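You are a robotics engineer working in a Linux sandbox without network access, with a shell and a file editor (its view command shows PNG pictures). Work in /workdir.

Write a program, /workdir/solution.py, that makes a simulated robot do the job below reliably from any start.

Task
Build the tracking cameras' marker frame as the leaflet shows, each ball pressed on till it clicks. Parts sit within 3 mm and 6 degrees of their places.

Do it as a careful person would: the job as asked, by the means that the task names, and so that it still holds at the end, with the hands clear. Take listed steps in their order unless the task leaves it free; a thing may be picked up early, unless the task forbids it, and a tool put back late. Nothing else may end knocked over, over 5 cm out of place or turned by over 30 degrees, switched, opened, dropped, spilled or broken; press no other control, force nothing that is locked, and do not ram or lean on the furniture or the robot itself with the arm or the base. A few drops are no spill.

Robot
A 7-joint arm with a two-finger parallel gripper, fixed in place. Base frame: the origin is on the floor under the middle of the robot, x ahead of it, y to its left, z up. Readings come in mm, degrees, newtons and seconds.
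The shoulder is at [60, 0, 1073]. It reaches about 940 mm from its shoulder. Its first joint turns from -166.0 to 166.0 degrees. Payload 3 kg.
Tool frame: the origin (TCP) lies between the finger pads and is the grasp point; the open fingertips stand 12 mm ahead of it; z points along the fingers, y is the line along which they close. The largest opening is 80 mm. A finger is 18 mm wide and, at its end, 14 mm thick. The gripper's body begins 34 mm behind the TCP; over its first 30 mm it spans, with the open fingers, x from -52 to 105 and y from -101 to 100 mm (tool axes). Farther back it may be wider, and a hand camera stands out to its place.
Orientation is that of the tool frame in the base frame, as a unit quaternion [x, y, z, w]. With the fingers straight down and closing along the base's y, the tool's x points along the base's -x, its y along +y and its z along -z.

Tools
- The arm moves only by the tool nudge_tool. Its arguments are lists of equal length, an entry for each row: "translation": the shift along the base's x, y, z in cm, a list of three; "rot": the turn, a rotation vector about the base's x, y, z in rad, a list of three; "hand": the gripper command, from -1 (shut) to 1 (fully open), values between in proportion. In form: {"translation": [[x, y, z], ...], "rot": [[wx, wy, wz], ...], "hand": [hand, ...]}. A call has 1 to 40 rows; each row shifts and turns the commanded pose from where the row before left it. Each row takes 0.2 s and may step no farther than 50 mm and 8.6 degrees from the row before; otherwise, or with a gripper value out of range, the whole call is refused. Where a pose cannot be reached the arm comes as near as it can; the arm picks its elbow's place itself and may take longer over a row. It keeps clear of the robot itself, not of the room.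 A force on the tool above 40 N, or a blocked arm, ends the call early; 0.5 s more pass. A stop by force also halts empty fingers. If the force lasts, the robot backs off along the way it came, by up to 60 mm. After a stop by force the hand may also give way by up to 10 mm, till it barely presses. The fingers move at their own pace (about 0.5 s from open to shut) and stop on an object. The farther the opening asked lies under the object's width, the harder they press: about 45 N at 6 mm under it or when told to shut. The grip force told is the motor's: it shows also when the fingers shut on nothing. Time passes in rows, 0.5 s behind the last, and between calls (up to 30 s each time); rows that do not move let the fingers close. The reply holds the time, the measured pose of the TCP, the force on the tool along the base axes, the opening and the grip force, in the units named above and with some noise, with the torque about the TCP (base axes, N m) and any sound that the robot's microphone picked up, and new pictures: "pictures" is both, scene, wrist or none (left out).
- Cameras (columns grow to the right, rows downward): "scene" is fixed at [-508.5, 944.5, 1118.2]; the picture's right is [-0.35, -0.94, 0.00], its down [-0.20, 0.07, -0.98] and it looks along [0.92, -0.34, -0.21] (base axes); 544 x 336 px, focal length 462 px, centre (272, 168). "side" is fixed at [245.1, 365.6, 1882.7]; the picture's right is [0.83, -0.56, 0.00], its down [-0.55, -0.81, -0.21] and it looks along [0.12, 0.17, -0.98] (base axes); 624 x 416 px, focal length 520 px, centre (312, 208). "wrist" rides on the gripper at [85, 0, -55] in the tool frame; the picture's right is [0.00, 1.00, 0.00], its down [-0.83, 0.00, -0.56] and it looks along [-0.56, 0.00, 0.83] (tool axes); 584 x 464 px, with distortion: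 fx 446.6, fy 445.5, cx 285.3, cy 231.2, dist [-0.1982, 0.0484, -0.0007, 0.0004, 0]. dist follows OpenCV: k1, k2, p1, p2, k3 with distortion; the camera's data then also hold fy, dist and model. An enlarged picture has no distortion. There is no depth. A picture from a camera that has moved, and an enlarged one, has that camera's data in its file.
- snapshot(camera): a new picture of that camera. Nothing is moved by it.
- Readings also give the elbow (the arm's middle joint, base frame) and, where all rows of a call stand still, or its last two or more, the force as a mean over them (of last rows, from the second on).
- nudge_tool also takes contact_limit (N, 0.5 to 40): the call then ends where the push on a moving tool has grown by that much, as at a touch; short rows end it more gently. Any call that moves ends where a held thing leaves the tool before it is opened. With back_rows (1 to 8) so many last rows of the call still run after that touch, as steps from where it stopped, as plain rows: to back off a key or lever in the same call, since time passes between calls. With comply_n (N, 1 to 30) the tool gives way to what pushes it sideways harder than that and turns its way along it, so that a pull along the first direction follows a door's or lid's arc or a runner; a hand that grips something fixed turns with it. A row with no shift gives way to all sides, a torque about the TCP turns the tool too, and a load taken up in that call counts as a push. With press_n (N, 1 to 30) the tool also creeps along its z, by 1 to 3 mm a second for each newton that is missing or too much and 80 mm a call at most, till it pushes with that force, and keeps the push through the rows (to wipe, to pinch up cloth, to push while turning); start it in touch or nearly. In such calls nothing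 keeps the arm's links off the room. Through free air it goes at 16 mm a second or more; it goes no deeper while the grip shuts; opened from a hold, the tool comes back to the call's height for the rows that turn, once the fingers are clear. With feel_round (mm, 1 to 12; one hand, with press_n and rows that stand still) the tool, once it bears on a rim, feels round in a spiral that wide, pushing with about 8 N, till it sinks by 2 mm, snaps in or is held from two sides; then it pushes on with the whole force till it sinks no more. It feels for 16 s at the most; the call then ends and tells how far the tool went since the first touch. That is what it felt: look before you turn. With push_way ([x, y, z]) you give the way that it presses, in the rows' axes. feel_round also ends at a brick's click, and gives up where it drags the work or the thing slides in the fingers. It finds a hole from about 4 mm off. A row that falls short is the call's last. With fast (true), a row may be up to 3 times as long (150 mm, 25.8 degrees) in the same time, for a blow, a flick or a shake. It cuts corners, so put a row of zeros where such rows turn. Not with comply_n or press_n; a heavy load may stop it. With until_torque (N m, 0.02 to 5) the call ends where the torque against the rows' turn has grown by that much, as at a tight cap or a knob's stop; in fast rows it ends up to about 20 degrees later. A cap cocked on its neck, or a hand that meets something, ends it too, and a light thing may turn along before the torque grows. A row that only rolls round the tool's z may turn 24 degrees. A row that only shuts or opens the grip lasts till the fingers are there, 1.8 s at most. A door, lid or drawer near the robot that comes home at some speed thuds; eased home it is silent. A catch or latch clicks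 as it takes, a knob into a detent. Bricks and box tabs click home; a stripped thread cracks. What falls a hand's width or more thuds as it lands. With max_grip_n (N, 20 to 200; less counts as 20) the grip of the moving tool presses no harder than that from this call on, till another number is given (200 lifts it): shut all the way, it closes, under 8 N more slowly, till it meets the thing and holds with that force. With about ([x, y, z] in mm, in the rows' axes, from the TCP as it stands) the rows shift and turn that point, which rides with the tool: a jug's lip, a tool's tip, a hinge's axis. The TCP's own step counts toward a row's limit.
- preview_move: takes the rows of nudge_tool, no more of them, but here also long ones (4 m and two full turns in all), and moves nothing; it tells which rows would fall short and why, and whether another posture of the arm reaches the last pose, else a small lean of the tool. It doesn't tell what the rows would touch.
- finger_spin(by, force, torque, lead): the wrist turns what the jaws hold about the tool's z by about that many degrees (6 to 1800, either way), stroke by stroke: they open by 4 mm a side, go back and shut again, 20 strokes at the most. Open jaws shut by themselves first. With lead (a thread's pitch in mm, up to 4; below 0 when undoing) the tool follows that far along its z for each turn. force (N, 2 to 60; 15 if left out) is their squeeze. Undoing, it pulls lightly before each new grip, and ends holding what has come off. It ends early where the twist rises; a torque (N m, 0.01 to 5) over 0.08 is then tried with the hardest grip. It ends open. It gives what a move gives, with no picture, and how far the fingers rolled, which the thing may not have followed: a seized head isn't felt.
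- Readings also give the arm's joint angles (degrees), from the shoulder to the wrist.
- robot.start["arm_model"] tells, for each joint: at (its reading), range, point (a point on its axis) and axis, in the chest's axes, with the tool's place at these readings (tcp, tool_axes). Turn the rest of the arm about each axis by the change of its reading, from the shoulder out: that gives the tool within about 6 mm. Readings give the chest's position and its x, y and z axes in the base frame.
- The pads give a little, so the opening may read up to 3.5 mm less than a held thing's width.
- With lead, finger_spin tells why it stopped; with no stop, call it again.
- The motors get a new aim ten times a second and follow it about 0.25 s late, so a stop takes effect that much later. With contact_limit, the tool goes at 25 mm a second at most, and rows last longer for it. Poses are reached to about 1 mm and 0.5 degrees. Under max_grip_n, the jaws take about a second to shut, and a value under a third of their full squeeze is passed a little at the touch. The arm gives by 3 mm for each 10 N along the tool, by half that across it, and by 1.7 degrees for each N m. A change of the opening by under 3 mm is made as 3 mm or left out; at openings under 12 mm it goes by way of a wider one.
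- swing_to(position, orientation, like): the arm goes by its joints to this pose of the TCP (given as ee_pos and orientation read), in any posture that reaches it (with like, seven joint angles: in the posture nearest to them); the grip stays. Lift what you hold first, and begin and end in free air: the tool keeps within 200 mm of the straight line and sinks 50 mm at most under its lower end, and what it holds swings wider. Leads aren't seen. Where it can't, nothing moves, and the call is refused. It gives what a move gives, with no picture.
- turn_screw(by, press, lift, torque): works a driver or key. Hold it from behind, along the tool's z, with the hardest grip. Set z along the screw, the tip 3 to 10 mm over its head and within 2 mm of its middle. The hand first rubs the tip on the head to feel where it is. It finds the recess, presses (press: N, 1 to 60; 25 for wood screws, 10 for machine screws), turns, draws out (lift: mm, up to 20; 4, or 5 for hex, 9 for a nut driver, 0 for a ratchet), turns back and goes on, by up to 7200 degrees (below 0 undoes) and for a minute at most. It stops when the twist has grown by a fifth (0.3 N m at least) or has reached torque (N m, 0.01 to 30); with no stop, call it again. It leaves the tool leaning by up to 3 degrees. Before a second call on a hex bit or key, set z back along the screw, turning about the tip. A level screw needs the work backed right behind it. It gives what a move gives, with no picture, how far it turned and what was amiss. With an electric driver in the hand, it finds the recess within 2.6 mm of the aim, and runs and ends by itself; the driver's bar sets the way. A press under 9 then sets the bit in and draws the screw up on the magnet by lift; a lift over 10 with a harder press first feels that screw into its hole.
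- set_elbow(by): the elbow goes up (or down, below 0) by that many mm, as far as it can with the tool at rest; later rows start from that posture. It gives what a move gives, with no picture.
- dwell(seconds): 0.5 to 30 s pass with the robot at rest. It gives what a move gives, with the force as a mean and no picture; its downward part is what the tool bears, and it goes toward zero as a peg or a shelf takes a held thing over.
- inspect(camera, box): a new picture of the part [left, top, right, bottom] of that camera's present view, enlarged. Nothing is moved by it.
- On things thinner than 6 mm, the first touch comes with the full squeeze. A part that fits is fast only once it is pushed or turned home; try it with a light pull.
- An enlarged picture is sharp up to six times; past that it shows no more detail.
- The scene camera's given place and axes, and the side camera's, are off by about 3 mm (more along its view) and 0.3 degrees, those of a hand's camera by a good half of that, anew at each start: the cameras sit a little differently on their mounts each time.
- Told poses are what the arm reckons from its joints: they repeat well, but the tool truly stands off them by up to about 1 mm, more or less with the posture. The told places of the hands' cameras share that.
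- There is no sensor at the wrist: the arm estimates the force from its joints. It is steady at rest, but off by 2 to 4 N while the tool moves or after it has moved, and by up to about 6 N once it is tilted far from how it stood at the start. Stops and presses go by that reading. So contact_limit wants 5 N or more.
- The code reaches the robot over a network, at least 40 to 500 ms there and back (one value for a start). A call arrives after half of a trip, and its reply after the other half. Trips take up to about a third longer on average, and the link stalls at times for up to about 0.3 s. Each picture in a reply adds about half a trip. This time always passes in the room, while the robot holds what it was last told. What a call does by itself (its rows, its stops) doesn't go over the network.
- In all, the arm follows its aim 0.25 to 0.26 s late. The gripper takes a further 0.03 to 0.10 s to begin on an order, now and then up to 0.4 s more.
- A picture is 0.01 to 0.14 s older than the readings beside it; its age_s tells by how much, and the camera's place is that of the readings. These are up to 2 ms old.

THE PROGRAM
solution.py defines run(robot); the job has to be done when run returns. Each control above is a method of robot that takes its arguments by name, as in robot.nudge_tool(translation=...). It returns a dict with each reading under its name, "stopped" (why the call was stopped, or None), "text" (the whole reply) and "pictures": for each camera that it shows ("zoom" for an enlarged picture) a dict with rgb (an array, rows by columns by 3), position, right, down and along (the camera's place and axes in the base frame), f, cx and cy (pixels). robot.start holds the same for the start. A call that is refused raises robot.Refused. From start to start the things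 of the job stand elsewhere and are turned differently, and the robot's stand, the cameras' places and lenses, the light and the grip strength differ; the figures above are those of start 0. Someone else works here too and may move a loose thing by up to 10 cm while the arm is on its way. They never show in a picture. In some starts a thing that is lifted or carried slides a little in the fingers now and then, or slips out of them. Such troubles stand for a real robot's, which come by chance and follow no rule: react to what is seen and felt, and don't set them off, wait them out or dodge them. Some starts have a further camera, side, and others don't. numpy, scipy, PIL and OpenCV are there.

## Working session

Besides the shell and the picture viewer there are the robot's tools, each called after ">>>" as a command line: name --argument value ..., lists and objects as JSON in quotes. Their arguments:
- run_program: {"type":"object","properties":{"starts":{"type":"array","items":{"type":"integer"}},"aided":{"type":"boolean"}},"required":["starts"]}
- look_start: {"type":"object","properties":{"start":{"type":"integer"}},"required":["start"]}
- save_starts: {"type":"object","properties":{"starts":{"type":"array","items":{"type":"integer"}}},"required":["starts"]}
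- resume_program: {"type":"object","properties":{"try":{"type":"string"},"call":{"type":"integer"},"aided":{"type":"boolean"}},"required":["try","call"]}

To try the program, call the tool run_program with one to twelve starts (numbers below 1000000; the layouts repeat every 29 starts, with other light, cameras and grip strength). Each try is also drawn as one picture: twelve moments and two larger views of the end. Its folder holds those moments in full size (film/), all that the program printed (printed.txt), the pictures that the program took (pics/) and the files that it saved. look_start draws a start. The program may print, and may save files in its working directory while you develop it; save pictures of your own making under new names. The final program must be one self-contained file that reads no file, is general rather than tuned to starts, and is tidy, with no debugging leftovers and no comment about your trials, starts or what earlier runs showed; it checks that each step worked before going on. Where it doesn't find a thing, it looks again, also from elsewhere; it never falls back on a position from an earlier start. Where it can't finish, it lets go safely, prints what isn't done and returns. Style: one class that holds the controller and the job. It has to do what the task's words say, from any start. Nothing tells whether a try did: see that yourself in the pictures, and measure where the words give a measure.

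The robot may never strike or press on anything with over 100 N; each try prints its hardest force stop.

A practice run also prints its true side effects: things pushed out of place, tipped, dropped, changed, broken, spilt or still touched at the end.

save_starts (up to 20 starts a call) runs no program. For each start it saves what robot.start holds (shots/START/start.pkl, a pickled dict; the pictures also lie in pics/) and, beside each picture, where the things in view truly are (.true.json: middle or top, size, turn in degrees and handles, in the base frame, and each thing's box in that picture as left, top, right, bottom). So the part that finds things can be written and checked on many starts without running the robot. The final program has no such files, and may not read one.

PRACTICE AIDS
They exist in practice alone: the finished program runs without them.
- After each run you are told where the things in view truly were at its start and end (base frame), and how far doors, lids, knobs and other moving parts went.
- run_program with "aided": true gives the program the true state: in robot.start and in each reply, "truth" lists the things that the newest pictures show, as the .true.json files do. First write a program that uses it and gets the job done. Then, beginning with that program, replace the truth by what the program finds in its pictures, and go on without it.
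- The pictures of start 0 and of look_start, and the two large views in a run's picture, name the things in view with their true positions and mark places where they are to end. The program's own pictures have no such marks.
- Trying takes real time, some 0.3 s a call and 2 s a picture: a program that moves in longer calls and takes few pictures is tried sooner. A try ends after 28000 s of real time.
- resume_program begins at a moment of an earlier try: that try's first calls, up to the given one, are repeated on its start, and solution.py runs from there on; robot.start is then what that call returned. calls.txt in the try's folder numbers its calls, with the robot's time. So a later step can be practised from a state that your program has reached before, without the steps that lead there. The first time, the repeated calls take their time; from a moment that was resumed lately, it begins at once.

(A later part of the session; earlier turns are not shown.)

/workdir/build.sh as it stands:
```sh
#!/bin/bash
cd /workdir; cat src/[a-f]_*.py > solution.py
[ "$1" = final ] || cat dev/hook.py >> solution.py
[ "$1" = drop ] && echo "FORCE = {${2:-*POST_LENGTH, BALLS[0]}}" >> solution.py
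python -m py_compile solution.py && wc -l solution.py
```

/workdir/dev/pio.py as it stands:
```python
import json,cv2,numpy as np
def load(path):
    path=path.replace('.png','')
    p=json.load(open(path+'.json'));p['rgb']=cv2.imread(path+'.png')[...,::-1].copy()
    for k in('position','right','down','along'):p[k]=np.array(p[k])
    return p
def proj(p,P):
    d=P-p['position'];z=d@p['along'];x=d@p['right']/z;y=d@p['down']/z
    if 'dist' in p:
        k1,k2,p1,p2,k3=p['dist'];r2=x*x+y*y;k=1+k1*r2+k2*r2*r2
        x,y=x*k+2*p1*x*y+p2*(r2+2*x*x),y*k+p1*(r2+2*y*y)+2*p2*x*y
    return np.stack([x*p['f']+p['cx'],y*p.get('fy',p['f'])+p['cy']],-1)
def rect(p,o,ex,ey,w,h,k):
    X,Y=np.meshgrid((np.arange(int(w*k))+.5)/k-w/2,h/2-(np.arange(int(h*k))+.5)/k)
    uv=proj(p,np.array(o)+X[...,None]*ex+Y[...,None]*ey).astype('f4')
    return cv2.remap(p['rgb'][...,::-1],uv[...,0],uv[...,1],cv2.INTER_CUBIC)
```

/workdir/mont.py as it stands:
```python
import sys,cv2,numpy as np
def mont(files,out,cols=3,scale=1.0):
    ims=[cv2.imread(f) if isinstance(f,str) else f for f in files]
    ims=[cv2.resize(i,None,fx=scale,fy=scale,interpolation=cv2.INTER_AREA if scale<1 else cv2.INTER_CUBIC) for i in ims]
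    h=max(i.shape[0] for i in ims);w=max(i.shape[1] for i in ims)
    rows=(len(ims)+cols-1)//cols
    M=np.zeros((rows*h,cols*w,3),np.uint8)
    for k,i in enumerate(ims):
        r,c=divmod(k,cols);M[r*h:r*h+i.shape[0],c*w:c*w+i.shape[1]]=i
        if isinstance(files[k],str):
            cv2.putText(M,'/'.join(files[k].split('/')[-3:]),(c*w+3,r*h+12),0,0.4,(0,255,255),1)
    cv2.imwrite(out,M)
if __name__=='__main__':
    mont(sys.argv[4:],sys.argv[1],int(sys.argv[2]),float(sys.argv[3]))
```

```bash
cd /workdir; cat src/c_survey.py; cat dev/mock.py
```

```text
CELL = 3.0
OFF_GROUND = -25.0
CLASSES = ("red", "green", "blue", "wood", "dark")

# Coloured patches of the leaflet's drawing "from above", by their corners.
LEAFLET_PRINT = {"red": ((112, 38), (188, 50)), "green": ((84, 66), (96, 118)), "dark": ((71, 25), (109, 63))}

Chart = namedtuple("Chart", "origin cells")


def classify(image):
    """How red, green, blue, wooden and dark each pixel is, from 0 to 1."""
    red, green, blue = cv2.split(image)
    top = np.maximum(image.max(2), 0.15)
    return np.clip(np.dstack([
        (red - green - 1.2 * np.maximum(green - blue, 0)) / top * 5 - 0.3,
        (green - np.maximum(red, blue)) / top * 7 - 0.3,
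        (blue - np.maximum(red, green)) / top * 6 - 0.5,
        np.minimum(red - green, green - blue) / top * 8 - 0.6,
        (0.8 - top) * 4 - 3 * (top - image.min(2)) / top]), 0, 1)


def shows_colour(view, name, pose):
    """Whether a view shows a post's own colour where the post is thought to be."""
    pixels = project(view, place(pose, np.outer(np.linspace(SPIGOT, POST_LENGTH[name] - STUD, 9), UP) + ring(7, 0)[::6, None]))[0]
    return classify(sample(view.image, pixels))[..., CLASSES.index(name.split()[0])].mean() > 0.15


def from_above(view, image, origin, shape, height, cell=CELL):
    """An image laid out on a level grid, and where the view holds it."""
    x, y = np.meshgrid(*(origin[k] + cell * np.arange(shape[1 - k], dtype=np.float32) for k in (0, 1)))
    pixels = project(view, np.dstack([x, y, np.full_like(x, height)]))[0]
    return sample(image, pixels), sample(view.valid, pixels) > 0.99


def covered_area(views, height, cell=CELL):
    """Origin and shape of a grid that holds what the views look at."""
    spots = []
    for view in views:
        eye, along = view.camera[:3, 3], view.camera[:3, 2]
        distance = (height - eye[2]) / along[2]
        spots += [(eye + along * distance)[:2] + side * 0.62 * distance for side in (-1, 1)]
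    origin = np.min(spots, 0)
    return origin, tuple(((np.max(spots, 0) - origin) / cell).astype(int)[::-1])


def find_table_height(views):
    """The height at which the coloured parts fall together in neighbouring views."""
    colours = [classify(view.image)[..., :4].sum(2) for view in views]
    details = [cv2.GaussianBlur(c, (0, 0), 2.5) - cv2.GaussianBlur(c, (0, 0), 8) for c in colours]
    heights = np.arange(560.0, 980.0, 6.0)
    agreement = np.zeros(len(heights))
    for k in range(len(views) - 1):
        area = covered_area(views[k:k + 1], heights.mean(), 6.0)
        for n, height in enumerate(heights):
            (a, seen_a), (b, seen_b) = (from_above(views[i], details[i], *area, height, 6.0) for i in (k, k + 1))
            agreement[n] += (a * b)[seen_a & seen_b].sum()
    best = int(np.clip(np.argmax(agreement), 1, len(heights) - 2))
    curve = np.polyfit(heights[best - 1:best + 2], agreement[best - 1:best + 2], 2)
    return -curve[1] / (2 * curve[0]) - THICKNESS


def triangulate(views):
    """Points of print and texture that neighbouring views share."""
    sift, matcher = cv2.SIFT_create(contrastThreshold=0.025), cv2.BFMatcher()
    features = [sift.detectAndCompute(np.clip(view.image.mean(2) * 190, 0, 255).astype(np.uint8),
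                                      view.valid.astype(np.uint8)) for view in views]
    found = [np.zeros((0, 3))]
    for k in range(len(views) - 1):
        (keys_a, codes_a), (keys_b, codes_b) = features[k:k + 2]
        if min(len(keys_a), len(keys_b)) < 2:
            continue
        pairs = np.array([[keys_a[m.queryIdx].pt, keys_b[m.trainIdx].pt] for m, second in
                          matcher.knnMatch(codes_a, codes_b, k=2) if m.distance < 0.85 * second.distance])
        if not len(pairs):
            continue
        eyes = [view.camera[:3, 3] for view in views[k:k + 2]]
        rays = [unit(np.column_stack([(pairs[:, i] - view.centre) / view.focal, np.ones(len(pairs))]))
                @ view.camera[:3, :3].T for i, view in enumerate(views[k:k + 2])]
        normal = np.cross(*rays)
        lengths = dot(np.cross(eyes[1] - eyes[0], rays[1]), normal) / dot(normal, normal)
        meet = (np.abs(unit(normal) @ (eyes[1] - eyes[0])) < 3.0) & (lengths[:, 0] > 150)
        found.append((eyes[0] + rays[0] * lengths)[meet])
    return np.vstack(found)


def find_leaflet(views, table):
    """The leaflet's pose, from the leaning plane that most raised points lie in, or None."""
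    points = triangulate(views)
    points = points[(points[:, 2] > table + 32) & (points[:, 2] < table + 290)]
    if len(points) < 15:
        return None
    a, b, c = points[np.random.default_rng(0).integers(len(points), size=(3, 1500))]
    normals = unit(np.cross(b - a, c - a) + 1e-6)
    near = np.abs(normals @ points.T - dot(normals, a)) < 6
    near[(np.abs(normals[:, 2]) > 0.7) | (np.abs(normals[:, 2]) < 0.3)] = False
    points = points[near[np.argmax(near.sum(1))]]
    if len(points) < 15:
        return None
    apart = np.linalg.norm(points[:, None] - points, axis=2)
    points = points[(apart < 45).sum(1) >= min(4, (apart < 45).sum(1).max())]
    middle = points.mean(0)
    normal = np.linalg.svd(points - middle, full_matrices=False)[2][2]
    normal *= np.sign(normal[2])
    along = unit(np.cross(UP, normal))
    rise = np.cross(normal, along)
    foot = middle + rise * (table - middle[2]) / rise[2]
    pose = make_pose(foot)
    pose[:3, :3] = np.column_stack([along, rise, normal])
    shifts = lattice(np.arange(-300, 300, 3), np.arange(-20, 21, 4), [0])
    score = 0
    for tone, corners in LEAFLET_PRINT.items():
        spots = place(pose, shifts[:, None] + lattice(*np.linspace(*corners, 6).T, [0]))
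        pixels = [project(view, spots)[0] for view in views]
        seen = np.array([sample(view.valid, p) for view, p in zip(views, pixels)])
        shown = np.array([sample(classify(view.image), p)[..., CLASSES.index(tone)] for view, p in zip(views, pixels)])
        score = score + ((seen * shown).sum(0) / (seen.sum(0) + 0.1)).mean(1) / len(LEAFLET_PRINT)
    return shifted(pose, along * shifts[np.argmax(score), 0]) if score.max() > 0.5 else None


def stamp(mask, origin, points, value=1):
    """Fills the ground plan of some points into a grid."""
    hull = cv2.convexHull(((points[:, :2] - origin) / CELL * 8).astype(np.int32))
    return cv2.fillConvexPoly(mask, hull, value, shift=3)


def grown(mask, distance):
    return cv2.distanceTransform((mask == 0).astype(np.uint8), cv2.DIST_L2, 5) * CELL <= distance


def peaks(scores, origin, least, count):
    """The places and cells of the highest peaks of a grid."""
    for _ in range(count):
        row, column = np.unravel_index(np.argmax(scores), scores.shape)
        if scores[row, column] > least:
            yield np.array([*(origin + CELL * np.array([column, row])), 0]), (row, column)
        cv2.circle(scores, (int(column), int(row)), int(24 / CELL), -9.0, -1)


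def guesses(name, rest, views, classes):
    """Likely poses of a part that lies as in the pose rest, from its colours seen from above."""
    pieces = [piece for piece in MODELS[name] if piece.tone in CLASSES]
    tones = {piece.tone for piece in pieces}
    body = place(rest, pieces[0].points)
    standing = np.ptp(body[:, 2]) > 30
    height = body[:, 2].mean() if standing else body[:, 2].max()
    origin, shape = covered_area(views, height)
    layers = [from_above(view, image, origin, shape, height) for view, image in zip(views, classes)]
    mosaic = sum(image * seen[..., None] for image, seen in layers) / (sum(seen for _, seen in layers)[..., None] + 0.1)
    mosaic = mosaic.astype(np.float32)
    middle = middle_of(name, rest) * FLAT
    half = int(np.linalg.norm((corners_of(name, rest) - middle)[:, :2], axis=1).max() / CELL) + 7
    best, best_yaw = np.full(shape, -9.0), np.zeros(shape)
    for yaw in np.arange(0, 1 if standing else 360 if len(tones) > 1 else 180, 7.5):
        pose = level((0, 0, 0), yaw) @ shifted(rest, -middle)
        score = np.zeros(shape)
        for tone in tones:
            inside = np.zeros((2 * half + 1,) * 2, np.uint8)
            for piece in pieces:
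                if piece.tone == tone:
                    stamp(inside, -half * CELL, place(pose, piece.points))
            around = grown(inside, 16) & ~grown(inside, 5)
            kernel = inside / inside.sum() - around / around.sum()
            score += cv2.filter2D(mosaic[..., CLASSES.index(tone)], -1, kernel) / len(tones)
        best_yaw[score > best] = yaw
        best = np.maximum(best, score)
    return [level(spot, best_yaw[cell] + flip) @ shifted(rest, -middle)
            for spot, cell in peaks(best, origin, 0.15, 3) for flip in ((0,) if standing else (0, 180))]


def roundness(views, origin, shape, height):
    """How much lighter each cell of a level grid is than a ring of a ball's size round it."""
    score, count = np.zeros((2, *shape))
    for view in views:
        light = cv2.GaussianBlur(view.image.min(2), (0, 0), 1.0)
        falls = np.tanh([(from_above(view, light, origin + 4 * way, shape, height)[0]
                          - from_above(view, light, origin + 12.5 * way, shape, height)[0]) / 0.1
                         for way in heading(np.arange(0, 360, 30))[:, :2]])
        seen = from_above(view, light, origin, shape, height)[1]
        score, count = score + seen * (falls.mean(0) - falls.std(0) / 2), count + seen
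    return score / (count + 0.2)


def find_ball(views, table, ground, others):
    """A ball that lies anywhere on the table or on a flat part, as it would stand there, or None."""
    for other in filter(is_round, others):
        views = [without(view, corners_of(other, others[other]), 1) for view in views]
    origin, shape = covered_area(views, table)
    raised = np.zeros(shape, np.uint8)
    for other in {"holder", "block", *ARM_LENGTH} & others.keys():
        stamp(raised, origin, corners_of(other, others[other]))
    score = np.where(raised, *(roundness(views, origin, shape, table + 15 + rise) for rise in (HOLDER_HEIGHT, 0)))
    for spot, cell in peaks(score, origin, 0.62, 4):
        if raised[cell] or ground is None or lookup(ground, spot) > -20:
            return make_pose(spot + (table + HOLDER_HEIGHT * raised[cell]) * UP)
    return None


def misprint(view, name, pose):
    """The share of a ball in a view that is black where its sphere should show, or light where its collar should."""
    points = place(pose, lattice(range(-12, 13, 2), range(-12, 13, 2), range(1, 31, 2)))
    depths = np.array([entry(piece, pose, view.camera[:3, 3], points, -0.8) for piece in MODELS[name]])
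    pixels = project(view, points)[0][None]
    seen = np.isfinite(depths.min(0)) & (sample(view.valid, pixels)[0] > 0.99)
    light, collar = sample(view.image, pixels)[0].max(1)[seen], depths.argmin(0)[seen] == 1
    return np.mean((light < 0.5 * np.percentile(light, 60)) != collar) if len(light) else 1.0


def leanings(name, pose):
    """A long part as it lies flat, and as it would with either end or both on another part."""
    frame, pitch = level_frame(name, pose), np.degrees(np.arctan(1.3 * THICKNESS / np.ptp(BOUNDS[name], axis=0).max()))
    return [frame @ make_pose(rise * THICKNESS * UP, (0, side * pitch, 0)) @ np.linalg.inv(frame) @ pose
            for rise, side in ((0, 0), (0.6, 1), (0.6, -1), (1, 0))]


def find_ground(views, table, parts):
    """The bare table and what loose parts cover of it, as a chart of the distance to its border."""
    origin, shape = covered_area(views, table)
    roughness = np.full(shape, np.inf)
    for view in views:
        smooth = np.log(cv2.GaussianBlur(view.image, (0, 0), 1.2) + 0.1)
        slope = np.hypot(*(cv2.Sobel(smooth, -1, k, 1 - k) / 8 for k in (0, 1))).max(2)
        slope, seen = from_above(view, cv2.dilate(slope, np.ones((5, 5))), origin, shape, table)
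        roughness = np.minimum(roughness, np.where(seen, slope, np.inf))
    taken, fixed = np.zeros((2, *shape), np.uint8)
    for name, pose in parts.items():
        stamp(fixed if name in ("holder", "leaflet") else taken, origin, corners_of(name, pose))
    labels = cv2.connectedComponents((~grown(roughness > 0.022, 8)).astype(np.uint8))[1]
    votes = np.bincount(labels[grown(taken, 70)], minlength=2)
    ground = grown(labels == np.argmax(votes[1:]) + 1, 9)
    hidden = ~grown(~grown(ground | grown(taken, 4), 35), 35) & grown(taken, 45)
    free = (ground | hidden) & (fixed == 0)
    inside, outside = (cv2.distanceTransform(side.astype(np.uint8), cv2.DIST_L2, 5) * CELL for side in (free, ~free))
    return Chart(origin, np.maximum(inside - outside, OFF_GROUND))


def lookup(chart, points):
    index = np.rint((points[..., :2] - chart.origin) / CELL).astype(int)
    inside = ((index >= 0) & (index < chart.cells.shape[::-1])).all(-1)
    return np.where(inside, chart.cells[index[..., 1] * inside, index[..., 0] * inside], OFF_GROUND)

from off import *
import traceback
WS=pickle.load(open('/workdir/tmp/worlds.pkl','rb'))
class Robot:
    class Refused(Exception): pass
class Mock(FrameBuilder):
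    def __init__(s,n,seed=None):
        r=Robot();r.start=pickle.load(open(f'/workdir/shots/{n}/start.pkl','rb'));super().__init__(r)
        table,parts,g=WS[n][:3];s.table=774.;s.ground=Chart(*g);s.log=[];s.world0=None
        s.parts={k:shifted(p,(774-table)*UP) for k,p in parts.items()}
        if BALLS[0] not in s.parts:
            H=s.parts['holder']
            if place(np.linalg.inv(H),s.parts['blue post'][:3,3])[1]<0: H=H@level((0,0,0),180)
            for b,x in zip(BALLS,(-55,0,55)): s.parts[b]=H@make_pose((x,-30,22))
        s.calibrated=s.surveyed=True;s.world0=dict(s.parts);s.top=0
    def survey(s): s.log.append('S');s.surveyed=True;s.sited=False;s.set_opening(80.)
    def follow(s,way,**k):
        for p in way:
            sw=np.arange(-70,71,2.);q,sp=joint_angles(p[None],s.shoulder,sw)
            ok=(sp[0]>0)&(q[0]>JOINT_LOW-[60,5,12,22,12,40,10]).all(1)&(q[0]<JOINT_HIGH+[60,5,12,8,12,12,10]).all(1)
            d=np.where(ok,np.abs(q[0]-s.joints).sum(1),np.inf)
            if d.min()>200: s.log.append('SHORT');s.aim=s.tool;return False
            s.joints=q[0][d.argmin()];s.tool=s.aim=p
        return True
    def swing(s,t,j): s.tool=s.aim=t;s.joints=j;s.top=max(s.top,(t@s.grip)[2,3]-774 if s.held else 0);return True
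    def set_opening(s,o): s.opening=o;s.width=o or s.w
    def approach(s,n,p,o): s.w=KINDS[kind_of(n)].width*(o>0);s.log.append(f'{n[:7].replace(" ","")}:{p.cost:.1f}/t{np.degrees(np.arcsin(p.grip[2,0])):.0f}');return super().approach(n,p,o)
    def look(s):
        if s.held: s.parts[s.held]=s.tool@s.grip
    def locate(s,*a): pass
    def examine(s,n): s.astray.discard(n)
    def measure_grip(s,v): pass
    def trim(s,g): s.steer(g)
    def sink(s,d,give,step=0): s.rise(-d);return d
    def press_home(s,goal): s.rise(-s.height_over(goal));return True
    def set_down(s,spot): s.log.append('PARK'+'lie'*bool(is_lying(spot))+'top'*bool(spot[2,3]>790 and not is_lying(spot)));n=s.held;super().set_down(spot);s.parts[n]=spot
    def drag(s,n,p): s.log.append('DRAG');super().drag(n,p)
    fall=None
    def insert(s,n,p):
        if n==s.fall:
            s.fall=None;s.held=None;s.astray.add(n);cl=clouds_of(s.parts,n)
            for _ in range(200):
                t=s.rng.random();c=p.way[0][:3,3]*t+p.way[-1][:3,3]*(1-t)+s.rng.normal(size=3)*50
                P=level((*c[:2],774),s.rng.random()*360)@resting(n,0,LYING[n])
                if lookup(s.ground,corners_of(n,P)).min()>0 and min(gaps(P[None],BOUNDS[n][None],c)[0] for c in cl.values())>0: break
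            s.parts[n]=P;s.log=[f'gap{min(gaps(P[None],BOUNDS[n][None],c)[0] for c in cl.values()):.0f}'];s.world0[n]=P;s.left_to_do=lambda:[n]*(n not in s.built);raise RuntimeError('fell '+n)
        super().insert(n,p)
    def back_off(s): s.held=None;s.rise(60)
def draw(m,n):
    c=m.world0['block'][:2,3];k=0.42;px=lambda P:np.round(((P[:,:2]-c)*[k,-k]+190)).astype('i4')
    X,Y=np.meshgrid(np.arange(380),np.arange(380));im=np.where((lookup(m.ground,np.dstack([(X-190)/k+c[0],(190-Y)/k+c[1]]))>0)[...,None],235,150).repeat(3,2).astype('u1')
    col=lambda n:{'red':(0,0,220),'green':(0,160,0),'blue':(220,0,0),'holder':(60,150,210),'block':(50,50,50)}.get(n.split()[0],(120,120,120))
    for W,fill in((m.world0,0),(m.parts,1)):
        for nm,p in W.items():
            h=cv2.convexHull(px(corners_of(nm,p)))
            cv2.fillConvexPoly(im,h,col(nm)) if fill and nm in('block',*BASES) else cv2.polylines(im,[h],True,col(nm),1)
    cv2.circle(im,tuple(map(int,px(m.shoulder[None])[0])),int(800*k),(0,200,200),1);cv2.putText(im,str(n),(5,20),0,0.7,(255,0,255),2);return im
def one(n):
    k,n=divmod(n,100);m=Mock(n);t=time.time();m.rng=np.random.default_rng(k*100+n)
    if k: m.fall=list(BASES)[2+(k+n)%6]
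    import io,contextlib;o=io.StringIO()
    with contextlib.redirect_stdout(o):
        try: m.build()
        except Exception: print(traceback.format_exc())
    print(n,f'{time.time()-t:.0f}s top{m.top:.0f}',' '.join(m.log),o.getvalue().replace('\n',' '),flush=True);return draw(m,n)
if __name__=='__main__':
    from multiprocessing import Pool
    with Pool(2) as P: ims=P.map(one,[int(a) for a in sys.argv[1:]] or sorted(WS),1)
    mont(ims,'/workdir/tmp/a.png',5,0.8)
```

```bash
cd /workdir; ./build.sh; cd dev; cat off.py; time timeout 560 python mock.py 2>&1 | cut -c1-420
```

```text
1737 solution.py
import sys,pickle,json,glob,numpy as np,cv2,time
sys.path[:0]=['/workdir','/workdir/dev']
from mont import mont
from plan import truth
from pio import load
for f in sorted(glob.glob('/workdir/src/[a-f]_*.py')): exec(compile(open(f).read(),f,'exec'))
np.set_printoptions(precision=2,suppress=True,linewidth=170)
NOM=np.eye(4);NOM[:3,:3]=Rotation.from_matrix(np.array([[0,1,0],[-0.8265,0,-0.563],[-0.563,0,0.8265]]).T).as_matrix();NOM[:3,3]=[85,0,-55]
def cam_of(p):
    c=make_pose(p['position']);c[:3,:3]=Rotation.from_matrix(np.column_stack([p['right'],p['down'],p['along']])).as_matrix();return c
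def tool_of(p): return cam_of(p)@np.linalg.inv(NOM)
def tpose(t):
    P=level([*t['centre'][:2],t['foot_top_z'][0]],t['yaw'])
    if t['name'] in ARM_LENGTH: P=P@make_pose((-ARM_LENGTH[t['name']]/2,0,0))
    return P
def tworld(things):
    w={};k=0
    for t in things:
        n={'corner block':'block','marker holder':'holder'}.get(t['name'],t['name'])
        if n=='marker ball': n=BALLS[min(k,2)];k+=1
        if n in MODELS: w[n]=tpose(t)
    return w
def show(view,items=(),others={},k=1):
    im=np.clip(view.image[...,::-1]*170,0,255).astype('u1');im=cv2.resize(im,None,fx=k,fy=k,interpolation=cv2.INTER_CUBIC)
    for name,pose in items:
        for tone,pts,nm in contours(view,name,pose,{a:b for a,b in others.items() if a!=name}):
            px,dep=project(view,place(pose,pts));off,h=find_edges(view,tone,place(pose,pts),nm,0.7)
            for p,o,hh,dd in zip(px,off,h,dep):
                ok=hh>0.03 and abs(o)*dd/view.focal<2.5*max(.15,.5*dd/view.focal)
                cv2.circle(im,tuple(np.round(((p+.5)*k-.5)*8).astype(int)),8,(0,255,255) if ok else (255,0,255),-1,cv2.LINE_AA,3)
    return im
def runlog(d):
    d=d if d.startswith('/') else '/workdir/runs/'+d
    L=pickle.load(open(d+'/log.pkl','rb'))['log'];F=sorted(glob.glob(d+'/pics/*_wrist.png'),key=lambda f:int(f.split('/')[-1].split('_')[0]));F=F[len(F)-len(L):]
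    for e,f in zip(L,F): e['file']=f
    return L
def vw(e,white=None):
    p=dict(e['picture'],rgb=cv2.imread(e['file'])[...,::-1].copy())
    return make_view(p,e['tool'],e['width'],e['white'] if e['white'] is not None else white,e['mount'])
def crop(im,view,P,half,k,size=300):
    px,d=project(view,np.array(P));h=int(half*view.focal/d*k);return cv2.resize(cv2.getRectSubPix(im,(2*h,2*h),tuple(map(float,px*k))),(size,size),interpolation=cv2.INTER_AREA)
1 18s top176 block:3.6/t0 redarm:0.1/t10 greena:0.2/t10 bluepo:0.1/t10 greenp:0.0/t10 redpos:0.1/t10 firstb:0.6/t10 second:0.6/t10 thirdb:0.7/t10 The frame is built. 
2 22s top176 block:4.3/t0 redarm:0.1/t10 greena:0.7/t10 bluepo:0.1/t10 greenp:0.0/t10 redpos:0.1/t10 firstb:0.6/t10 second:0.6/t10 thirdb:0.8/t10 The frame is built. 
0 41s top177 block:10.9/t0 DRAG greena:0.1/t20 S redarm:0.6/t10 greena:0.2/t10 bluepo:0.1/t10 greenp:0.0/t10 redpos:0.1/t10 firstb:0.6/t10 second:0.6/t10 thirdb:0.9/t10 The frame is built. 
3 19s top176 block:5.5/t0 redarm:1.1/t22 greena:0.3/t10 bluepo:0.1/t10 greenp:0.0/t10 redpos:0.1/t10 firstb:0.6/t10 second:0.6/t10 thirdb:0.7/t10 The frame is built. 
4 39s top176 block:10.7/t0 DRAG greena:0.8/t35 S redarm:0.3/t10 greena:2.1/t-10 bluepo:0.1/t10 greenp:0.0/t10 redpos:0.1/t10 firstb:0.6/t10 second:0.6/t10 thirdb:0.7/t10 The frame is built. 
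5 22s top176 block:4.3/t0 redarm:0.2/t10 greena:0.1/t10 bluepo:0.1/t10 greenp:0.0/t10 redpos:0.1/t10 firstb:0.6/t10 second:0.6/t10 thirdb:0.7/t10 The frame is built. 
7 24s top176 block:17.9/t0 redarm:1.8/t-10 PARK greena:5.9/t22 PARK redarm:0.1/t10 greena:1.0/t22 bluepo:0.1/t10 greenp:0.0/t10 redpos:0.2/t10 firstb:0.6/t10 second:0.6/t10 thirdb:0.7/t10 The frame is built. 
9 19s top176 block:5.8/t0 redarm:0.8/t10 greena:0.1/t10 bluepo:0.6/t20 greenp:0.4/t20 redpos:0.1/t10 firstb:0.6/t10 second:0.6/t10 thirdb:0.8/t10 The frame is built. 
10 18s top175 block:4.0/t0 redarm:0.1/t10 greena:0.2/t10 bluepo:0.1/t10 greenp:0.0/t10 redpos:0.1/t10 firstb:0.6/t10 second:0.6/t10 thirdb:0.7/t10 The frame is built. 
12 21s top176 block:4.9/t0 redarm:0.2/t10 greena:0.5/t0 bluepo:0.1/t10 greenp:0.0/t10 redpos:0.2/t10 firstb:0.6/t10 second:0.6/t10 thirdb:0.7/t10 The frame is built. 
13 21s top176 redarm:0.9/t22 greena:0.6/t0 bluepo:0.1/t10 greenp:0.0/t10 redpos:0.4/t10 firstb:0.6/t10 second:0.6/t10 thirdb:0.8/t10 The frame is built. 
14 42s top176 block:12.3/t0 DRAG greena:1.0/t35 S redarm:1.1/t22 greena:1.8/t10 bluepo:0.1/t10 greenp:0.0/t10 redpos:0.1/t10 firstb:0.6/t10 second:0.6/t10 thirdb:0.7/t10 The frame is built. 
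6 183s top30 block:22.1/t0 redarm:8.0/t-10 PARK DRAG greena:2.4/t35 S S S S S S S SHORT S SHORT S SHORT S SHORT S SHORT S SHORT Setback: the green arm cannot be reached. Setback: the green arm cannot be reached. Setback: the green arm cannot be reached. Setback: the green arm cannot be reached. Setback: the green arm cannot be reached. Setback: the green arm cannot be reached. Setback: the green arm cannot be reached
16 38s top175 block:10.7/t0 DRAG greena:0.2/t35 S redarm:0.4/t22 greena:0.6/t10 bluepo:0.1/t10 greenp:0.0/t10 redpos:0.7/t20 firstb:0.6/t10 second:0.6/t10 thirdb:0.7/t10 The frame is built. 
19 17s top176 block:8.7/t0 redarm:0.1/t10 greena:0.9/t10 bluepo:0.1/t10 greenp:0.0/t10 redpos:1.7/t30 firstb:0.6/t10 second:0.6/t10 thirdb:0.7/t10 The frame is built. 
20 61s top176 redpos:0.5/t10 PARK block:9.8/t0 DRAG greena:0.1/t20 S redarm:0.1/t10 greena:0.9/t0 bluepo:0.1/t10 greenp:0.0/t10 redpos:0.1/t10 firstb:0.6/t10 second:0.6/t10 thirdb:0.7/t10 The frame is built. 
21 46s top176 redpos:0.3/t10 PARK block:4.8/t0 redarm:0.3/t10 greena:0.3/t10 bluepo:0.1/t10 greenp:0.0/t10 redpos:0.1/t10 firstb:0.6/t10 second:0.6/t10 thirdb:0.7/t10 The frame is built. 
23 26s top176 block:4.1/t0 redarm:0.1/t10 greena:0.4/t10 bluepo:0.1/t10 greenp:0.0/t10 redpos:0.1/t10 firstb:0.6/t10 second:0.6/t10 thirdb:0.7/t10 The frame is built. 
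26 45s top176 block:10.9/t0 DRAG greena:0.1/t20 S redarm:0.1/t10 greena:0.6/t10 bluepo:0.1/t10 greenp:0.0/t10 redpos:0.1/t10 firstb:0.6/t10 second:0.6/t10 thirdb:0.7/t10 The frame is built. 
27 23s top176 block:5.0/t0 redarm:0.4/t0 greena:0.2/t10 bluepo:0.1/t10 greenp:0.0/t10 redpos:0.1/t10 firstb:0.6/t10 second:0.6/t10 thirdb:0.7/t10 The frame is built. 
28 43s top175 DRAG greena:0.3/t35 S greena:1.3/t10 PARK redarm:0.2/t10 greena:0.6/t10 bluepo:0.1/t10 greenp:0.2/t10 redpos:0.1/t10 firstb:0.6/t10 second:0.6/t10 thirdb:0.7/t10 The frame is built. 
real	6m54.198s
user	12m53.690s
sys	0m7.576s
```

```bash
cd /workdir; grep -v "^\[.*\]    " runs/023_start6/trace.txt | cut -c1-210 | head -50
```

```text
[20 p8] SURVEY cpu 11.7 table 775.2 ll955,483,0 hh751,2,-0 bb747,324,-0 ra724,449,-0 ga868,361,-0 bp780,11,6 gp764,67,6 rp845,142,-0 fb706,50,22 sb722,-6,22 tb737,-58,22
[60 p14] CALIB table 775.16 sup 0.94 mount [ 0.22  1.81 -0.43] [-0.2   0.01 -0.  ]
[81 p22] SURVEY cpu 3.0 table 775.2 ll955,483,0 hh755,4,-0 bb751,324,-0 ra727,451,-0 ga873,363,-0 bp784,12,6 gp769,66,6 rp850,144,-0 fb712,48,22 sb726,-4,22 tb741,-57,22
[81 p22] SITE () () cost 22.6 cpu 12.0 grip [25.46 25.46 15.  ] tilt 0 [751.3  324.25] 94 -> [811.3  224.25] 124
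[81 p22] TAKE ('block',) () cost 22.6 cpu 0.0 grip [25.46 25.46 15.  ] tilt 0 [751.3  324.25] 94 -> [811.3  224.25] 124
[125 p25] PARK ('red arm',) (False,) cost inf cpu 0.4 grip [32.  0. 16.] tilt -10 [726.55 451.34] 72 -> [686.55 471.34] -48
[125 p25] DRAG red arm
[125 p25] TAKE ('red arm',) () cost 1.1 cpu 0.0 grip [83.12 -0.21 33.6 ] tilt 35 [726.55 451.34] 72 -> [695.9  377.44] 72
[176 p34] SURVEY cpu 3.1 table 775.2 ll963,485,0 hh755,4,-0 bb807,224,-1 ra704,402,-0 ga873,363,-0 bp783,13,6 gp767,66,6 rp849,144,-0 fb710,49,22 sb725,-4,22 tb741,-57,22
[176 p34] SITE () () cost 15.8 cpu 12.4 grip [25.46 25.46 15.  ] tilt 0 [807.43 224.06] 125 -> [807.43 224.06] 125
[176 p34] PARK ('green arm',) (False,) cost inf cpu 0.5 grip [32.  0. 16.] tilt -10 [872.94 362.77] -73 -> [672.94 202.77] 87
[176 p34] DRAG green arm
[176 p34] TAKE ('green arm',) () cost 2.6 cpu 0.0 grip [63.01  0.24 33.6 ] tilt 35 [872.94 362.77] -73 -> [811.68 414.22] -73
[244 p43] SURVEY cpu 3.5 table 775.2 ll968,488,0 hh754,4,-0 bb808,224,-1 ra746,544,-0 ga826,407,-0 bp784,12,6 gp768,67,6 rp849,144,-0 fb710,49,22 sb726,-5,22 tb741,-57,22
[244 p43] SITE () () cost 21.0 cpu 14.9 grip [25.46 25.46 15.  ] tilt 0 [807.54 223.9 ] 125 -> [807.54 243.9 ] 125
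[244 p43] TAKE ('block',) () cost 21.0 cpu 0.0 grip [25.46 25.46 15.  ] tilt 0 [807.54 223.9 ] 125 -> [807.54 243.9 ] 125
[292 p46] PARK ('red arm',) (False,) cost 9.3 cpu 0.3 grip [102.8   0.   16. ] tilt -10 [746.43 543.87] -107 -> [786.43 383.87] 133
[292 p46] TAKE ('red arm',) () cost 9.3 cpu 0.0 grip [102.8   0.   16. ] tilt -10 [746.43 543.87] -107 -> [786.43 383.87] 133
[334 p49] SET [786.43 383.87 775.16] False
[334 p49] PARK ('green arm',) (False,) cost inf cpu 0.4 grip [32.  0. 16.] tilt -10 [826.13 407.34] -72 -> [766.13 167.34] -52
Setback: the green arm cannot be reached.
[360 p57] SURVEY cpu 3.1 table 775.2 ll965,487,0 hh755,4,-0 bb804,243,-1 ra784,385,0 ga826,407,-0 bp784,12,6 gp768,67,6 rp849,144,-0 fb710,49,22 sb726,-4,22 tb741,-57,22
[360 p57] SITE () () cost 16.4 cpu 12.5 grip [25.46 25.46 15.  ] tilt 0 [803.67 242.62] 124 -> [803.67 242.62] 124
[360 p57] PARK ('red arm',) (False,) cost 8.2 cpu 0.3 grip [79.2  0.  16. ] tilt 10 [783.85 384.6 ] 133 -> [783.85 384.6 ] 133
[360 p57] TAKE ('red arm',) () cost 8.2 cpu 0.0 grip [79.2  0.  16. ] tilt 10 [783.85 384.6 ] 133 -> [783.85 384.6 ] 133
[412 p60] SET [783.85 384.6  775.16] False
[412 p60] PARK ('red arm',) (False,) cost 8.4 cpu 0.3 grip [79.2  0.  16. ] tilt 22 [783.39 385.41] 133 -> [783.39 385.41] 133
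[412 p60] TAKE ('red arm',) () cost 8.4 cpu 0.0 grip [79.2  0.  16. ] tilt 22 [783.39 385.41] 133 -> [783.39 385.41] 133
[443 p63] SET [783.39 385.41 775.16] False
[443 p63] PARK ('red arm',) (False,) cost 8.4 cpu 0.3 grip [79.2  0.  16. ] tilt 22 [783.46 386.09] 133 -> [783.46 386.09] 133
[443 p63] TAKE ('red arm',) () cost 8.4 cpu 0.0 grip [79.2  0.  16. ] tilt 22 [783.46 386.09] 133 -> [783.46 386.09] 133
[474 p66] SET [783.46 386.09 775.16] False
[474 p66] PARK ('red arm',) (False,) cost 8.6 cpu 0.4 grip [79.2  0.  16. ] tilt 10 [782.9  387.11] 133 -> [782.9  387.11] 133
[474 p66] TAKE ('red arm',) () cost 8.6 cpu 0.0 grip [79.2  0.  16. ] tilt 10 [782.9  387.11] 133 -> [782.9  387.11] 133
[507 p69] SET [782.9  387.11 775.16] False
[507 p69] PARK ('red arm',) (False,) cost 8.8 cpu 0.3 grip [79.2  0.  16. ] tilt 22 [782.88 388.12] 133 -> [782.88 388.12] 133
[507 p69] TAKE ('red arm',) () cost 8.8 cpu 0.0 grip [79.2  0.  16. ] tilt 22 [782.88 388.12] 133 -> [782.88 388.12] 133
[538 p72] SET [782.88 388.12 775.16] False
[538 p72] PARK ('red arm',) (False,) cost 8.8 cpu 0.5 grip [79.2  0.  16. ] tilt 22 [782.71 388.27] 133 -> [782.71 388.27] 133
[538 p72] TAKE ('red arm',) () cost 8.8 cpu 0.0 grip [79.2  0.  16. ] tilt 22 [782.71 388.27] 133 -> [782.71 388.27] 133
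[569 p75] SET [782.71 388.27 775.16] False
[569 p75] PARK ('red arm',) (False,) cost 9.2 cpu 0.4 grip [79.2  0.  16. ] tilt 22 [782.96 389.23] 133 -> [782.96 389.23] 133
[569 p75] TAKE ('red arm',) () cost 9.2 cpu 0.0 grip [79.2  0.  16. ] tilt 22 [782.96 389.23] 133 -> [782.96 389.23] 133
[601 p78] SET [782.96 389.23 775.16] False
[601 p78] PARK ('red arm',) (False,) cost 11.7 cpu 0.3 grip [102.8   0.   16. ] tilt 22 [782.97 390.21] 133 -> [702.97 590.21] -87
[601 p78] TAKE ('red arm',) () cost 11.7 cpu 0.0 grip [102.8   0.   16. ] tilt 22 [782.97 390.21] 133 -> [702.97 590.21] -87
[645 p81] SET [702.97 590.21 775.16] False
[645 p81] PARK ('red arm',) (False,) cost 9.5 cpu 0.2 grip [126.4   0.   16. ] tilt 22 [702.59 589.95] -87 -> [682.59 589.95] -87
[645 p81] TAKE ('red arm',) () cost 9.5 cpu 0.0 grip [126.4   0.   16. ] tilt 22 [702.59 589.95] -87 -> [682.59 589.95] -87
[658 p83] DROP red arm at [702.98 589.63 812.74] from (array([710., 464., 791.]), 654.4) ['stopped in row 1: the held thing left the tool; the commanded pose is now the measured one'] ['rise', 'move', '_follow2
```

```bash
cd /workdir/dev; timeout 400 python mock.py 6 7 2>&1 | cut -c1-220; ls /workdir/shots/6/pics /workdir/runs/023_start6 | head -20
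```

```text
7 29s top176 block:17.9/t0 redarm:1.8/t-10 PARK greena:5.9/t22 PARK redarm:0.1/t10 greena:1.0/t22 bluepo:0.1/t10 greenp:0.0/t10 redpos:0.2/t10 firstb:0.6/t10 second:0.6/t10 thirdb:0.7/t10 The frame is built. 
6 197s top30 block:22.1/t0 redarm:8.0/t-10 PARK DRAG greena:2.4/t35 S S S S S S S SHORT S SHORT S SHORT S SHORT S SHORT S SHORT Setback: the green arm cannot be reached. Setback: the green arm cannot be reached. Setback:
/workdir/runs/023_start6:
calls.txt
film
film.png
log.pkl
pics
printed.txt
solution.py
trace.txt

/workdir/shots/6/pics:
000_scene.json
000_scene.png
000_scene.true.json
000_side.json
000_side.png
000_side.true.json
000_wrist.json
000_wrist.png
000_wrist.true.json
```

View /workdir/tmp/a.png

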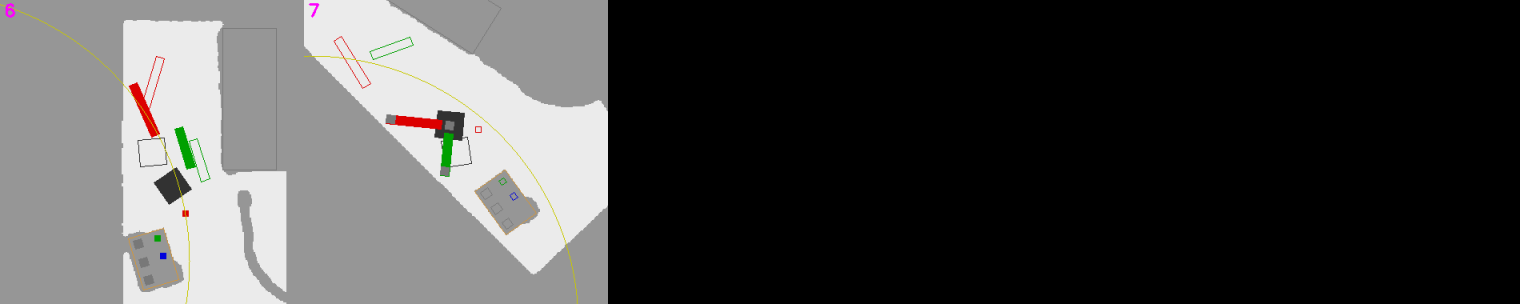

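View /workdir/shots/6/pics/000_side.png

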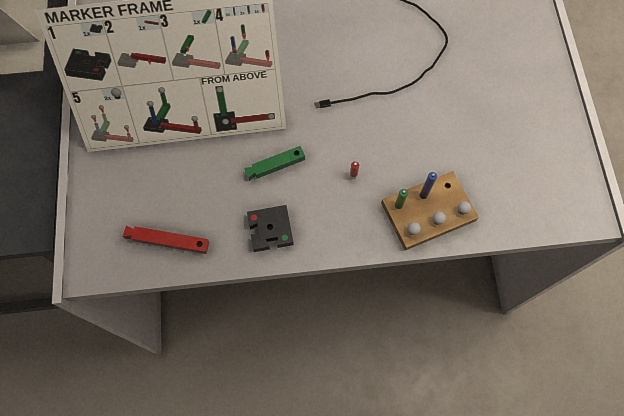

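```bash
cd /workdir; grep "SITE\|PARK\|DRAG\|TAKE\|SURVEY\|Setback\|built" runs/013_start6/printed.txt | cut -c1-200 | head -30; diff <(sed -n '/def places/,/def plan_parking/p' runs/013_start6/solution.py) <(sed -n '/def places/,/def plan_parking/p' solution.py); diff <(sed -n '/def hand_boxes/,/def cloud/p' runs/013_start6/solution.py) <(sed -n '/def hand_boxes/,/def cloud/p' solution.py); grep -n "^WRIST_LINK\|^MARGINS\|^JOINT_" runs/013_start6/solution.py
```

```text
0a1,53
>     def places(self, name, reach, spacing, turns, outline):
>         """Level poses round a part at which an outline lies on the table, with their costs."""
>         pose = self.parts[name]
>         steps = np.arange(-reach, reach + 1, spacing)
>         moves = lattice(steps, steps, turns)
>         poses = levels(moves + [*pose[:2, 3], yaw_of(pose)], self.table)
>         points = place_all(poses, outline)
>         room = lookup(self.ground, points).min(1)
>         radii = np.linalg.norm((points - self.shoulder) * FLAT, axis=2)
>         costs = (np.linalg.norm(moves[:, :2], axis=1) / 300 + np.abs(moves[:, 2]) / 240
>                  + 3 * np.maximum(1 - room / 30, 0) ** 2 + (np.maximum(radii.max(1) - 720, 0) / 70) ** 2
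>                  + (np.maximum(380 - radii.min(1), 0) / 50) ** 2)
>         best = np.argsort(np.where(room > 3, costs, np.inf))[:min((room > 3).sum(), 1500)]
>         return poses[best], costs[best]
> 
>     def glance(self, sites):
>         """A quick guess at the cost of building the frame at each site."""
>         frame, gone, costs = completed({"block": np.eye(4)}), ["block"], np.zeros(len(sites))
>         for name in ARM_LENGTH:
>             gone.append(name)
>             clouds = clouds_of(self.parts, *gone)
>             costs += self.efforts(name, sites @ frame[name], grips_of(name)[0][[5, 7]], clouds).min(1)
>             costs += self.crowding(sites[:, None] @ frame[name], BOUNDS[name][None], clouds)
>         for name in POST_LENGTH:
>             apart = np.linalg.norm((sites @ frame[name] - self.parts["holder"])[:, :2, 3], axis=1)
>             costs += 2 * np.maximum(1 - apart / 220, 0)
>         return costs
> 
>     def plan_slides(self, sites):
>         """For each site, the cheapest way to slide the block there."""
>         block, clouds = self.parts["block"], clouds_of(self.parts, "block")
>         ways = np.array([slide_way(block, site, 9) for site in sites])
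>         grips, costs = grips_of("block")
>         costs = costs + np.stack([self.effort(ways @ grip, opening_for("block", block), clouds, SWIVELS[:1]) for grip in grips], 1)
>         costs += 1 + self.crowding(ways[:, 1:], BOUNDS["block"][None], clouds)[:, None]
>         room = lookup(self.ground, place_all(ways[:, 1:], footprint("block")))
>         costs += 2 * BLOCKED * (room < 2).mean(2).max(1)[:, None]
>         costs[np.abs(sites - block)[:, :2].max((1, 2)) < 1e-3] = 0
>         return [Plan(cost.min(), grips[cost.argmin()], way) for cost, way in zip(costs, ways)]
> 
>     def plan_site(self):
>         """The slide that brings the block to where the frame is built most easily."""
>         frame = completed({"block": np.eye(4)})
>         outline = np.vstack([place(frame[name], footprint(name)) for name in ("block", *ARM_LENGTH)])
>         sites, costs = self.places("block", 300, 20, np.arange(-180, 180, 15), outline)
>         glances = self.glance(sites)
>         best = np.argsort(costs + glances)[:300]
>         slides = [slide._replace(cost=slide.cost + cost) for slide, cost in zip(self.plan_slides(sites[best]), costs[best])]
>         shortlist = np.argsort([slide.cost for slide in slides] + glances[best])[:10]
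>         return min((slides[k]._replace(cost=slides[k].cost + self.outlook(slides[k].way[-1])) for k in shortlist),
>                    key=lambda plan: plan.cost)
> 
>     def plan_parking(self, name, needed, lying=False):
0a1,11
> def hand_boxes(opening):
>     """Boxes round the fingers, the gripper, its camera and the wrist, in the tool frame."""
>     half = opening / 2
>     return np.array([
>         [(-9.5, half, -9), (9.5, half + 14.5, 12)], [(-9.5, -half - 14.5, -9), (9.5, -half, 12)],
>         [(-11, half + 2, -34), (11, half + 27, -9)], [(-11, -half - 27, -34), (11, -half - 2, -9)],
>         [(-24, -102, -65), (24, 102, -34)], [(-31, -102, -110), (31, 102, -65)], [(-53, -19, -85), (-24, 19, -44)],
>         [(74, -26, -86), (111, 26, -50)], [(31, -15, -100), (80, 15, -70)], [(-48, -93, -260), (48, 85, -110)]])
> 
> 
> def cloud(name):
```

```bash
cd /workdir; ls runs/013_start6 runs/010_start6; head -c 2500 runs/013_start6/printed.txt; echo ----; grep -v "^\[.*\]    " runs/010_start6/printed.txt | cut -c1-200 | head -24; for d in runs/0{16,17,21}_start*; do echo $d $(grep -h "SITE" $d/printed.txt $d/trace.txt 2>/dev/null| head -1 | cut -c1-150); done
```

```text
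runs/010_start6:
calls.txt
film
film.png
pics
printed.txt
solution.py

runs/013_start6:
calls.txt
film
film.png
pics
printed.txt
solution.py
survey.pkl
refused 126.46478691024288 it found no way there; nothing moved
refused 105.03621548167146 it found no way there; nothing moved
----
   TRUE green arm [894.0, 303.0, 784.0] -73.0 0 [774.0, 794.0]
go t 2.0 err [0. 0. 0.] [0. 0. 0.] pos [337.4, 348.3, 1082.9] F [0.1, 0.0, -0.1] w 0.0 23.1 q [ 51 -18   0 136   0  62  51] {}
swing t 8.0 err [ 0.38 -0.48 -0.6 ] [ 0.   -0.11 -0.02] pos [753.4, 251.3, 933.4] F [0.1, 1.4, 0.4] w 0.0 23.3 q [  16   32    2  107  -25    6 -154] {}
     model [  18.24   32.27    0.    107.41  -19.33    5.68 -158.07] 169.2878081802528 8.741904837807691e-16
   TRUE green arm [894.0, 303.0, 784.0] -73.0 0 [774.0, 794.0]
go t 10.8 err [-0.22  0.22  0.5 ] [ 0.02 -0.04 -0.18] pos [886.7, 327.2, 820.1] F [1.3, -0.2, 0.8] w 0.0 22.7 q [  18   77    8   43  -19   25 -164] {}
touch t 13.3 err [-0.32 -0.08  5.2 ] [ 0.02 -0.04 -0.18] pos [886.6, 326.9, 808.8] F [0.7, 0.0, 2.4] w 0.0 23.0 q [  18   79    8   41  -19   26 -165] {'stopped in row 4': "the force on the tool chang
press t 15.5 err [0.4 0.  1.5] [0. 0. 0.] pos [887.0, 326.9, 808.8] F [0.6, -0.3, 4.0] w 0.0 22.7 q [  18   80    8   41  -19   26 -165] {}
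drag t 19.4 err [-0.21 -0.51  1.5 ] [ 0.11 -0.24  0.15] pos [830.0, 305.9, 808.8] F [3.1, 1.7, 3.7] w 0.0 22.8 q [  18   61    3   75  -23    9 -156] {}
go t 21.8 err [-0.31 -0.65 -0.1 ] [ 0.02 -0.11 -0.  ] pos [792.3, 292.1, 867.2] F [1.2, 0.9, -0.7] w 0.0 21.8 q [  18   47    2   92  -26    7 -153] {}
   TRUE green arm [855.0, 294.0, 784.0] -50.0 0 [774.0, 794.0]
   TRUE green arm [855.0, 294.0, 784.0] -50.0 0 [774.0, 794.0]
go t 24.2 err [-0.21 -0.65  0.  ] [ 0.02 -0.11 -0.  ] pos [792.4, 292.1, 867.3] F [1.2, 0.8, -0.6] w 0.0 22.8 q [  18   47    2   92  -26    7 -153] {}
swing t 26.0 err [ 0.09 -0.57  0.4 ] [-0.07  0.04  0.04] pos [714.4, 241.4, 934.4] F [0.9, -0.3, 0.2] w 0.0 22.6 q [  17   26    2  115  -15   10 -162] {}
     model [  19.3    26.52    0.    114.75  -12.87    9.02 -163.82] 199.80706086119142 4.834264738187811e-13
   TRUE green arm [855.0, 294.0, 784.0] -50.0 0 [774.0, 794.0]
go t 28.7 err [-0.26 -0.39 -0.63] [-0.04 -0.01  0.18] pos [872.2, 274.8, 818.9] F [0.6, 1.0, -1.6] w 0.0 22.9 q [  15   67    5   60  -15   23 -166] {}
touch t 31.3 err [ 0.44 -0.09  5.17] [-0.01 -0.26  0.19] pos [872.9, 275.1, 808.7] F [0.1, 2.1, 1.5] w 0.0 22.8 q [  15   68    5   59  -15   23 -166] {'stopped in row 4': "the force on the tool chang
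drag t 36.0 err [-0.62 -0.49 -2.8 ] [0. 0. 0.] pos [816.0, 253.8, 805.9] F [0.7, 1.3, 0.8] w 0.0 22.2 q [  15   56    2   84  -18   11 -161] {}
go t 38.4 err [0.22 0.37 1.5 ] [0. 0. 0.] pos [778.7, 240.3, 867.4] F [1.4, -0.3, -0.8] w 0.0 22.1 q [  14   42    3   98  -20   10 -160] {}
   TRUE green arm [825.0, 280.0, 784.0] -70.0 0 [774.0, 794.0]
   TRUE red arm [753.0, 530.0, 784.0] -107.0 0 [774.0, 794.0]
go t 40.8 err [0.22 0.27 1.3 ] [0. 0. 0.] pos [778.7, 240.2, 867.2] F [1.3, -0.3, -0.7] w 0.0 22.8 q [  14   42    3   98  -19   10 -160] {}
swing t 42.5 err [-0.15 -0.78  1.  ] [ 0.04 -0.25 -0.06] pos [633.7, 438.1, 935.0] F [1.8, 1.4, 0.7] w 0.0 22.2 q [  35   30    2  106  -10   19 -167] {}
runs/016_start1 [82 p22] SITE () cost 3.7 cpu 13.4 grip [25.46 25.46 15. ] tilt 0 [473.06 379.04] 56 -> [453.06 359.04] 41
runs/016_start10 [88 p22] SITE () cost 3.8 cpu 14.1 grip [25.46 25.46 15. ] tilt 0 [567.45 37.02] 56 -> [567.45 37.02] -4
runs/016_start23 [73 p22] SITE () cost 3.9 cpu 14.6 grip [25.46 25.46 15. ] tilt 0 [605.44 431.14] 98 -> [605.44 451.14] 128
runs/017_start12 [75 p22] SITE () cost 4.7 cpu 14.7 grip [25.46 25.46 15. ] tilt 0 [499.62 427.57] -162 -> [479.62 427.57] -57
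runs/017_start2 [82 p22] SITE () cost 4.5 cpu 15.9 grip [25.46 25.46 15. ] tilt 0 [553.57 484.19] -168 -> [513.57 504.19] 147
runs/017_start20 [80 p22] SITE () cost 16.0 cpu 17.0 grip [25.46 25.46 15. ] tilt 0 [344.8 592.12] 52 -> [344.8 612.12] 172
runs/017_start26 [84 p22] SITE () cost 10.9 cpu 16.5 grip [25.46 25.46 15. ] tilt 0 [510.22 588.61] 11 -> [430.22 588.61] 176
runs/017_start3 [73 p22] SITE () cost 5.3 cpu 14.4 grip [25.46 25.46 15. ] tilt 0 [355.41 693.24] -44 -> [335.41 553.24] -44
runs/017_start5 [75 p22] SITE () cost 4.1 cpu 16.1 grip [25.46 25.46 15. ] tilt 0 [360.76 534.81] -178 -> [340.76 514.81] 17
runs/017_start7 [80 p22] SITE () cost 19.0 cpu 18.5 grip [25.46 25.46 15. ] tilt 18 [496.02 511.17] 99 -> [456.02 611.17] 174
runs/017_start9 [89 p22] SITE () cost 5.7 cpu 14.8 grip [25.46 25.46 15. ] tilt 0 [525.91 518.06] -109 -> [445.91 458.06] -49
runs/021_start1 [79 p22] SITE () () cost 3.6 cpu 12.3 grip [25.46 25.46 15. ] tilt 0 [473.09 379.27] 56 -> [453.09 359.27] 41
runs/021_start10 [82 p22] SITE () () cost 4.0 cpu 12.6 grip [25.46 25.46 15. ] tilt 0 [567.33 36.88] 56 -> [567.33 36.88] -4
runs/021_start20 [72 p22] SITE () () cost 15.8 cpu 13.3 grip [25.46 25.46 15. ] tilt 0 [345.01 592.03] 52 -> [305.01 552.03] 7
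runs/021_start5 [68 p22] SITE () () cost 4.3 cpu 12.6 grip [25.46 25.46 15. ] tilt 0 [360.64 535.01] -178 -> [340.64 515.01] 17
```

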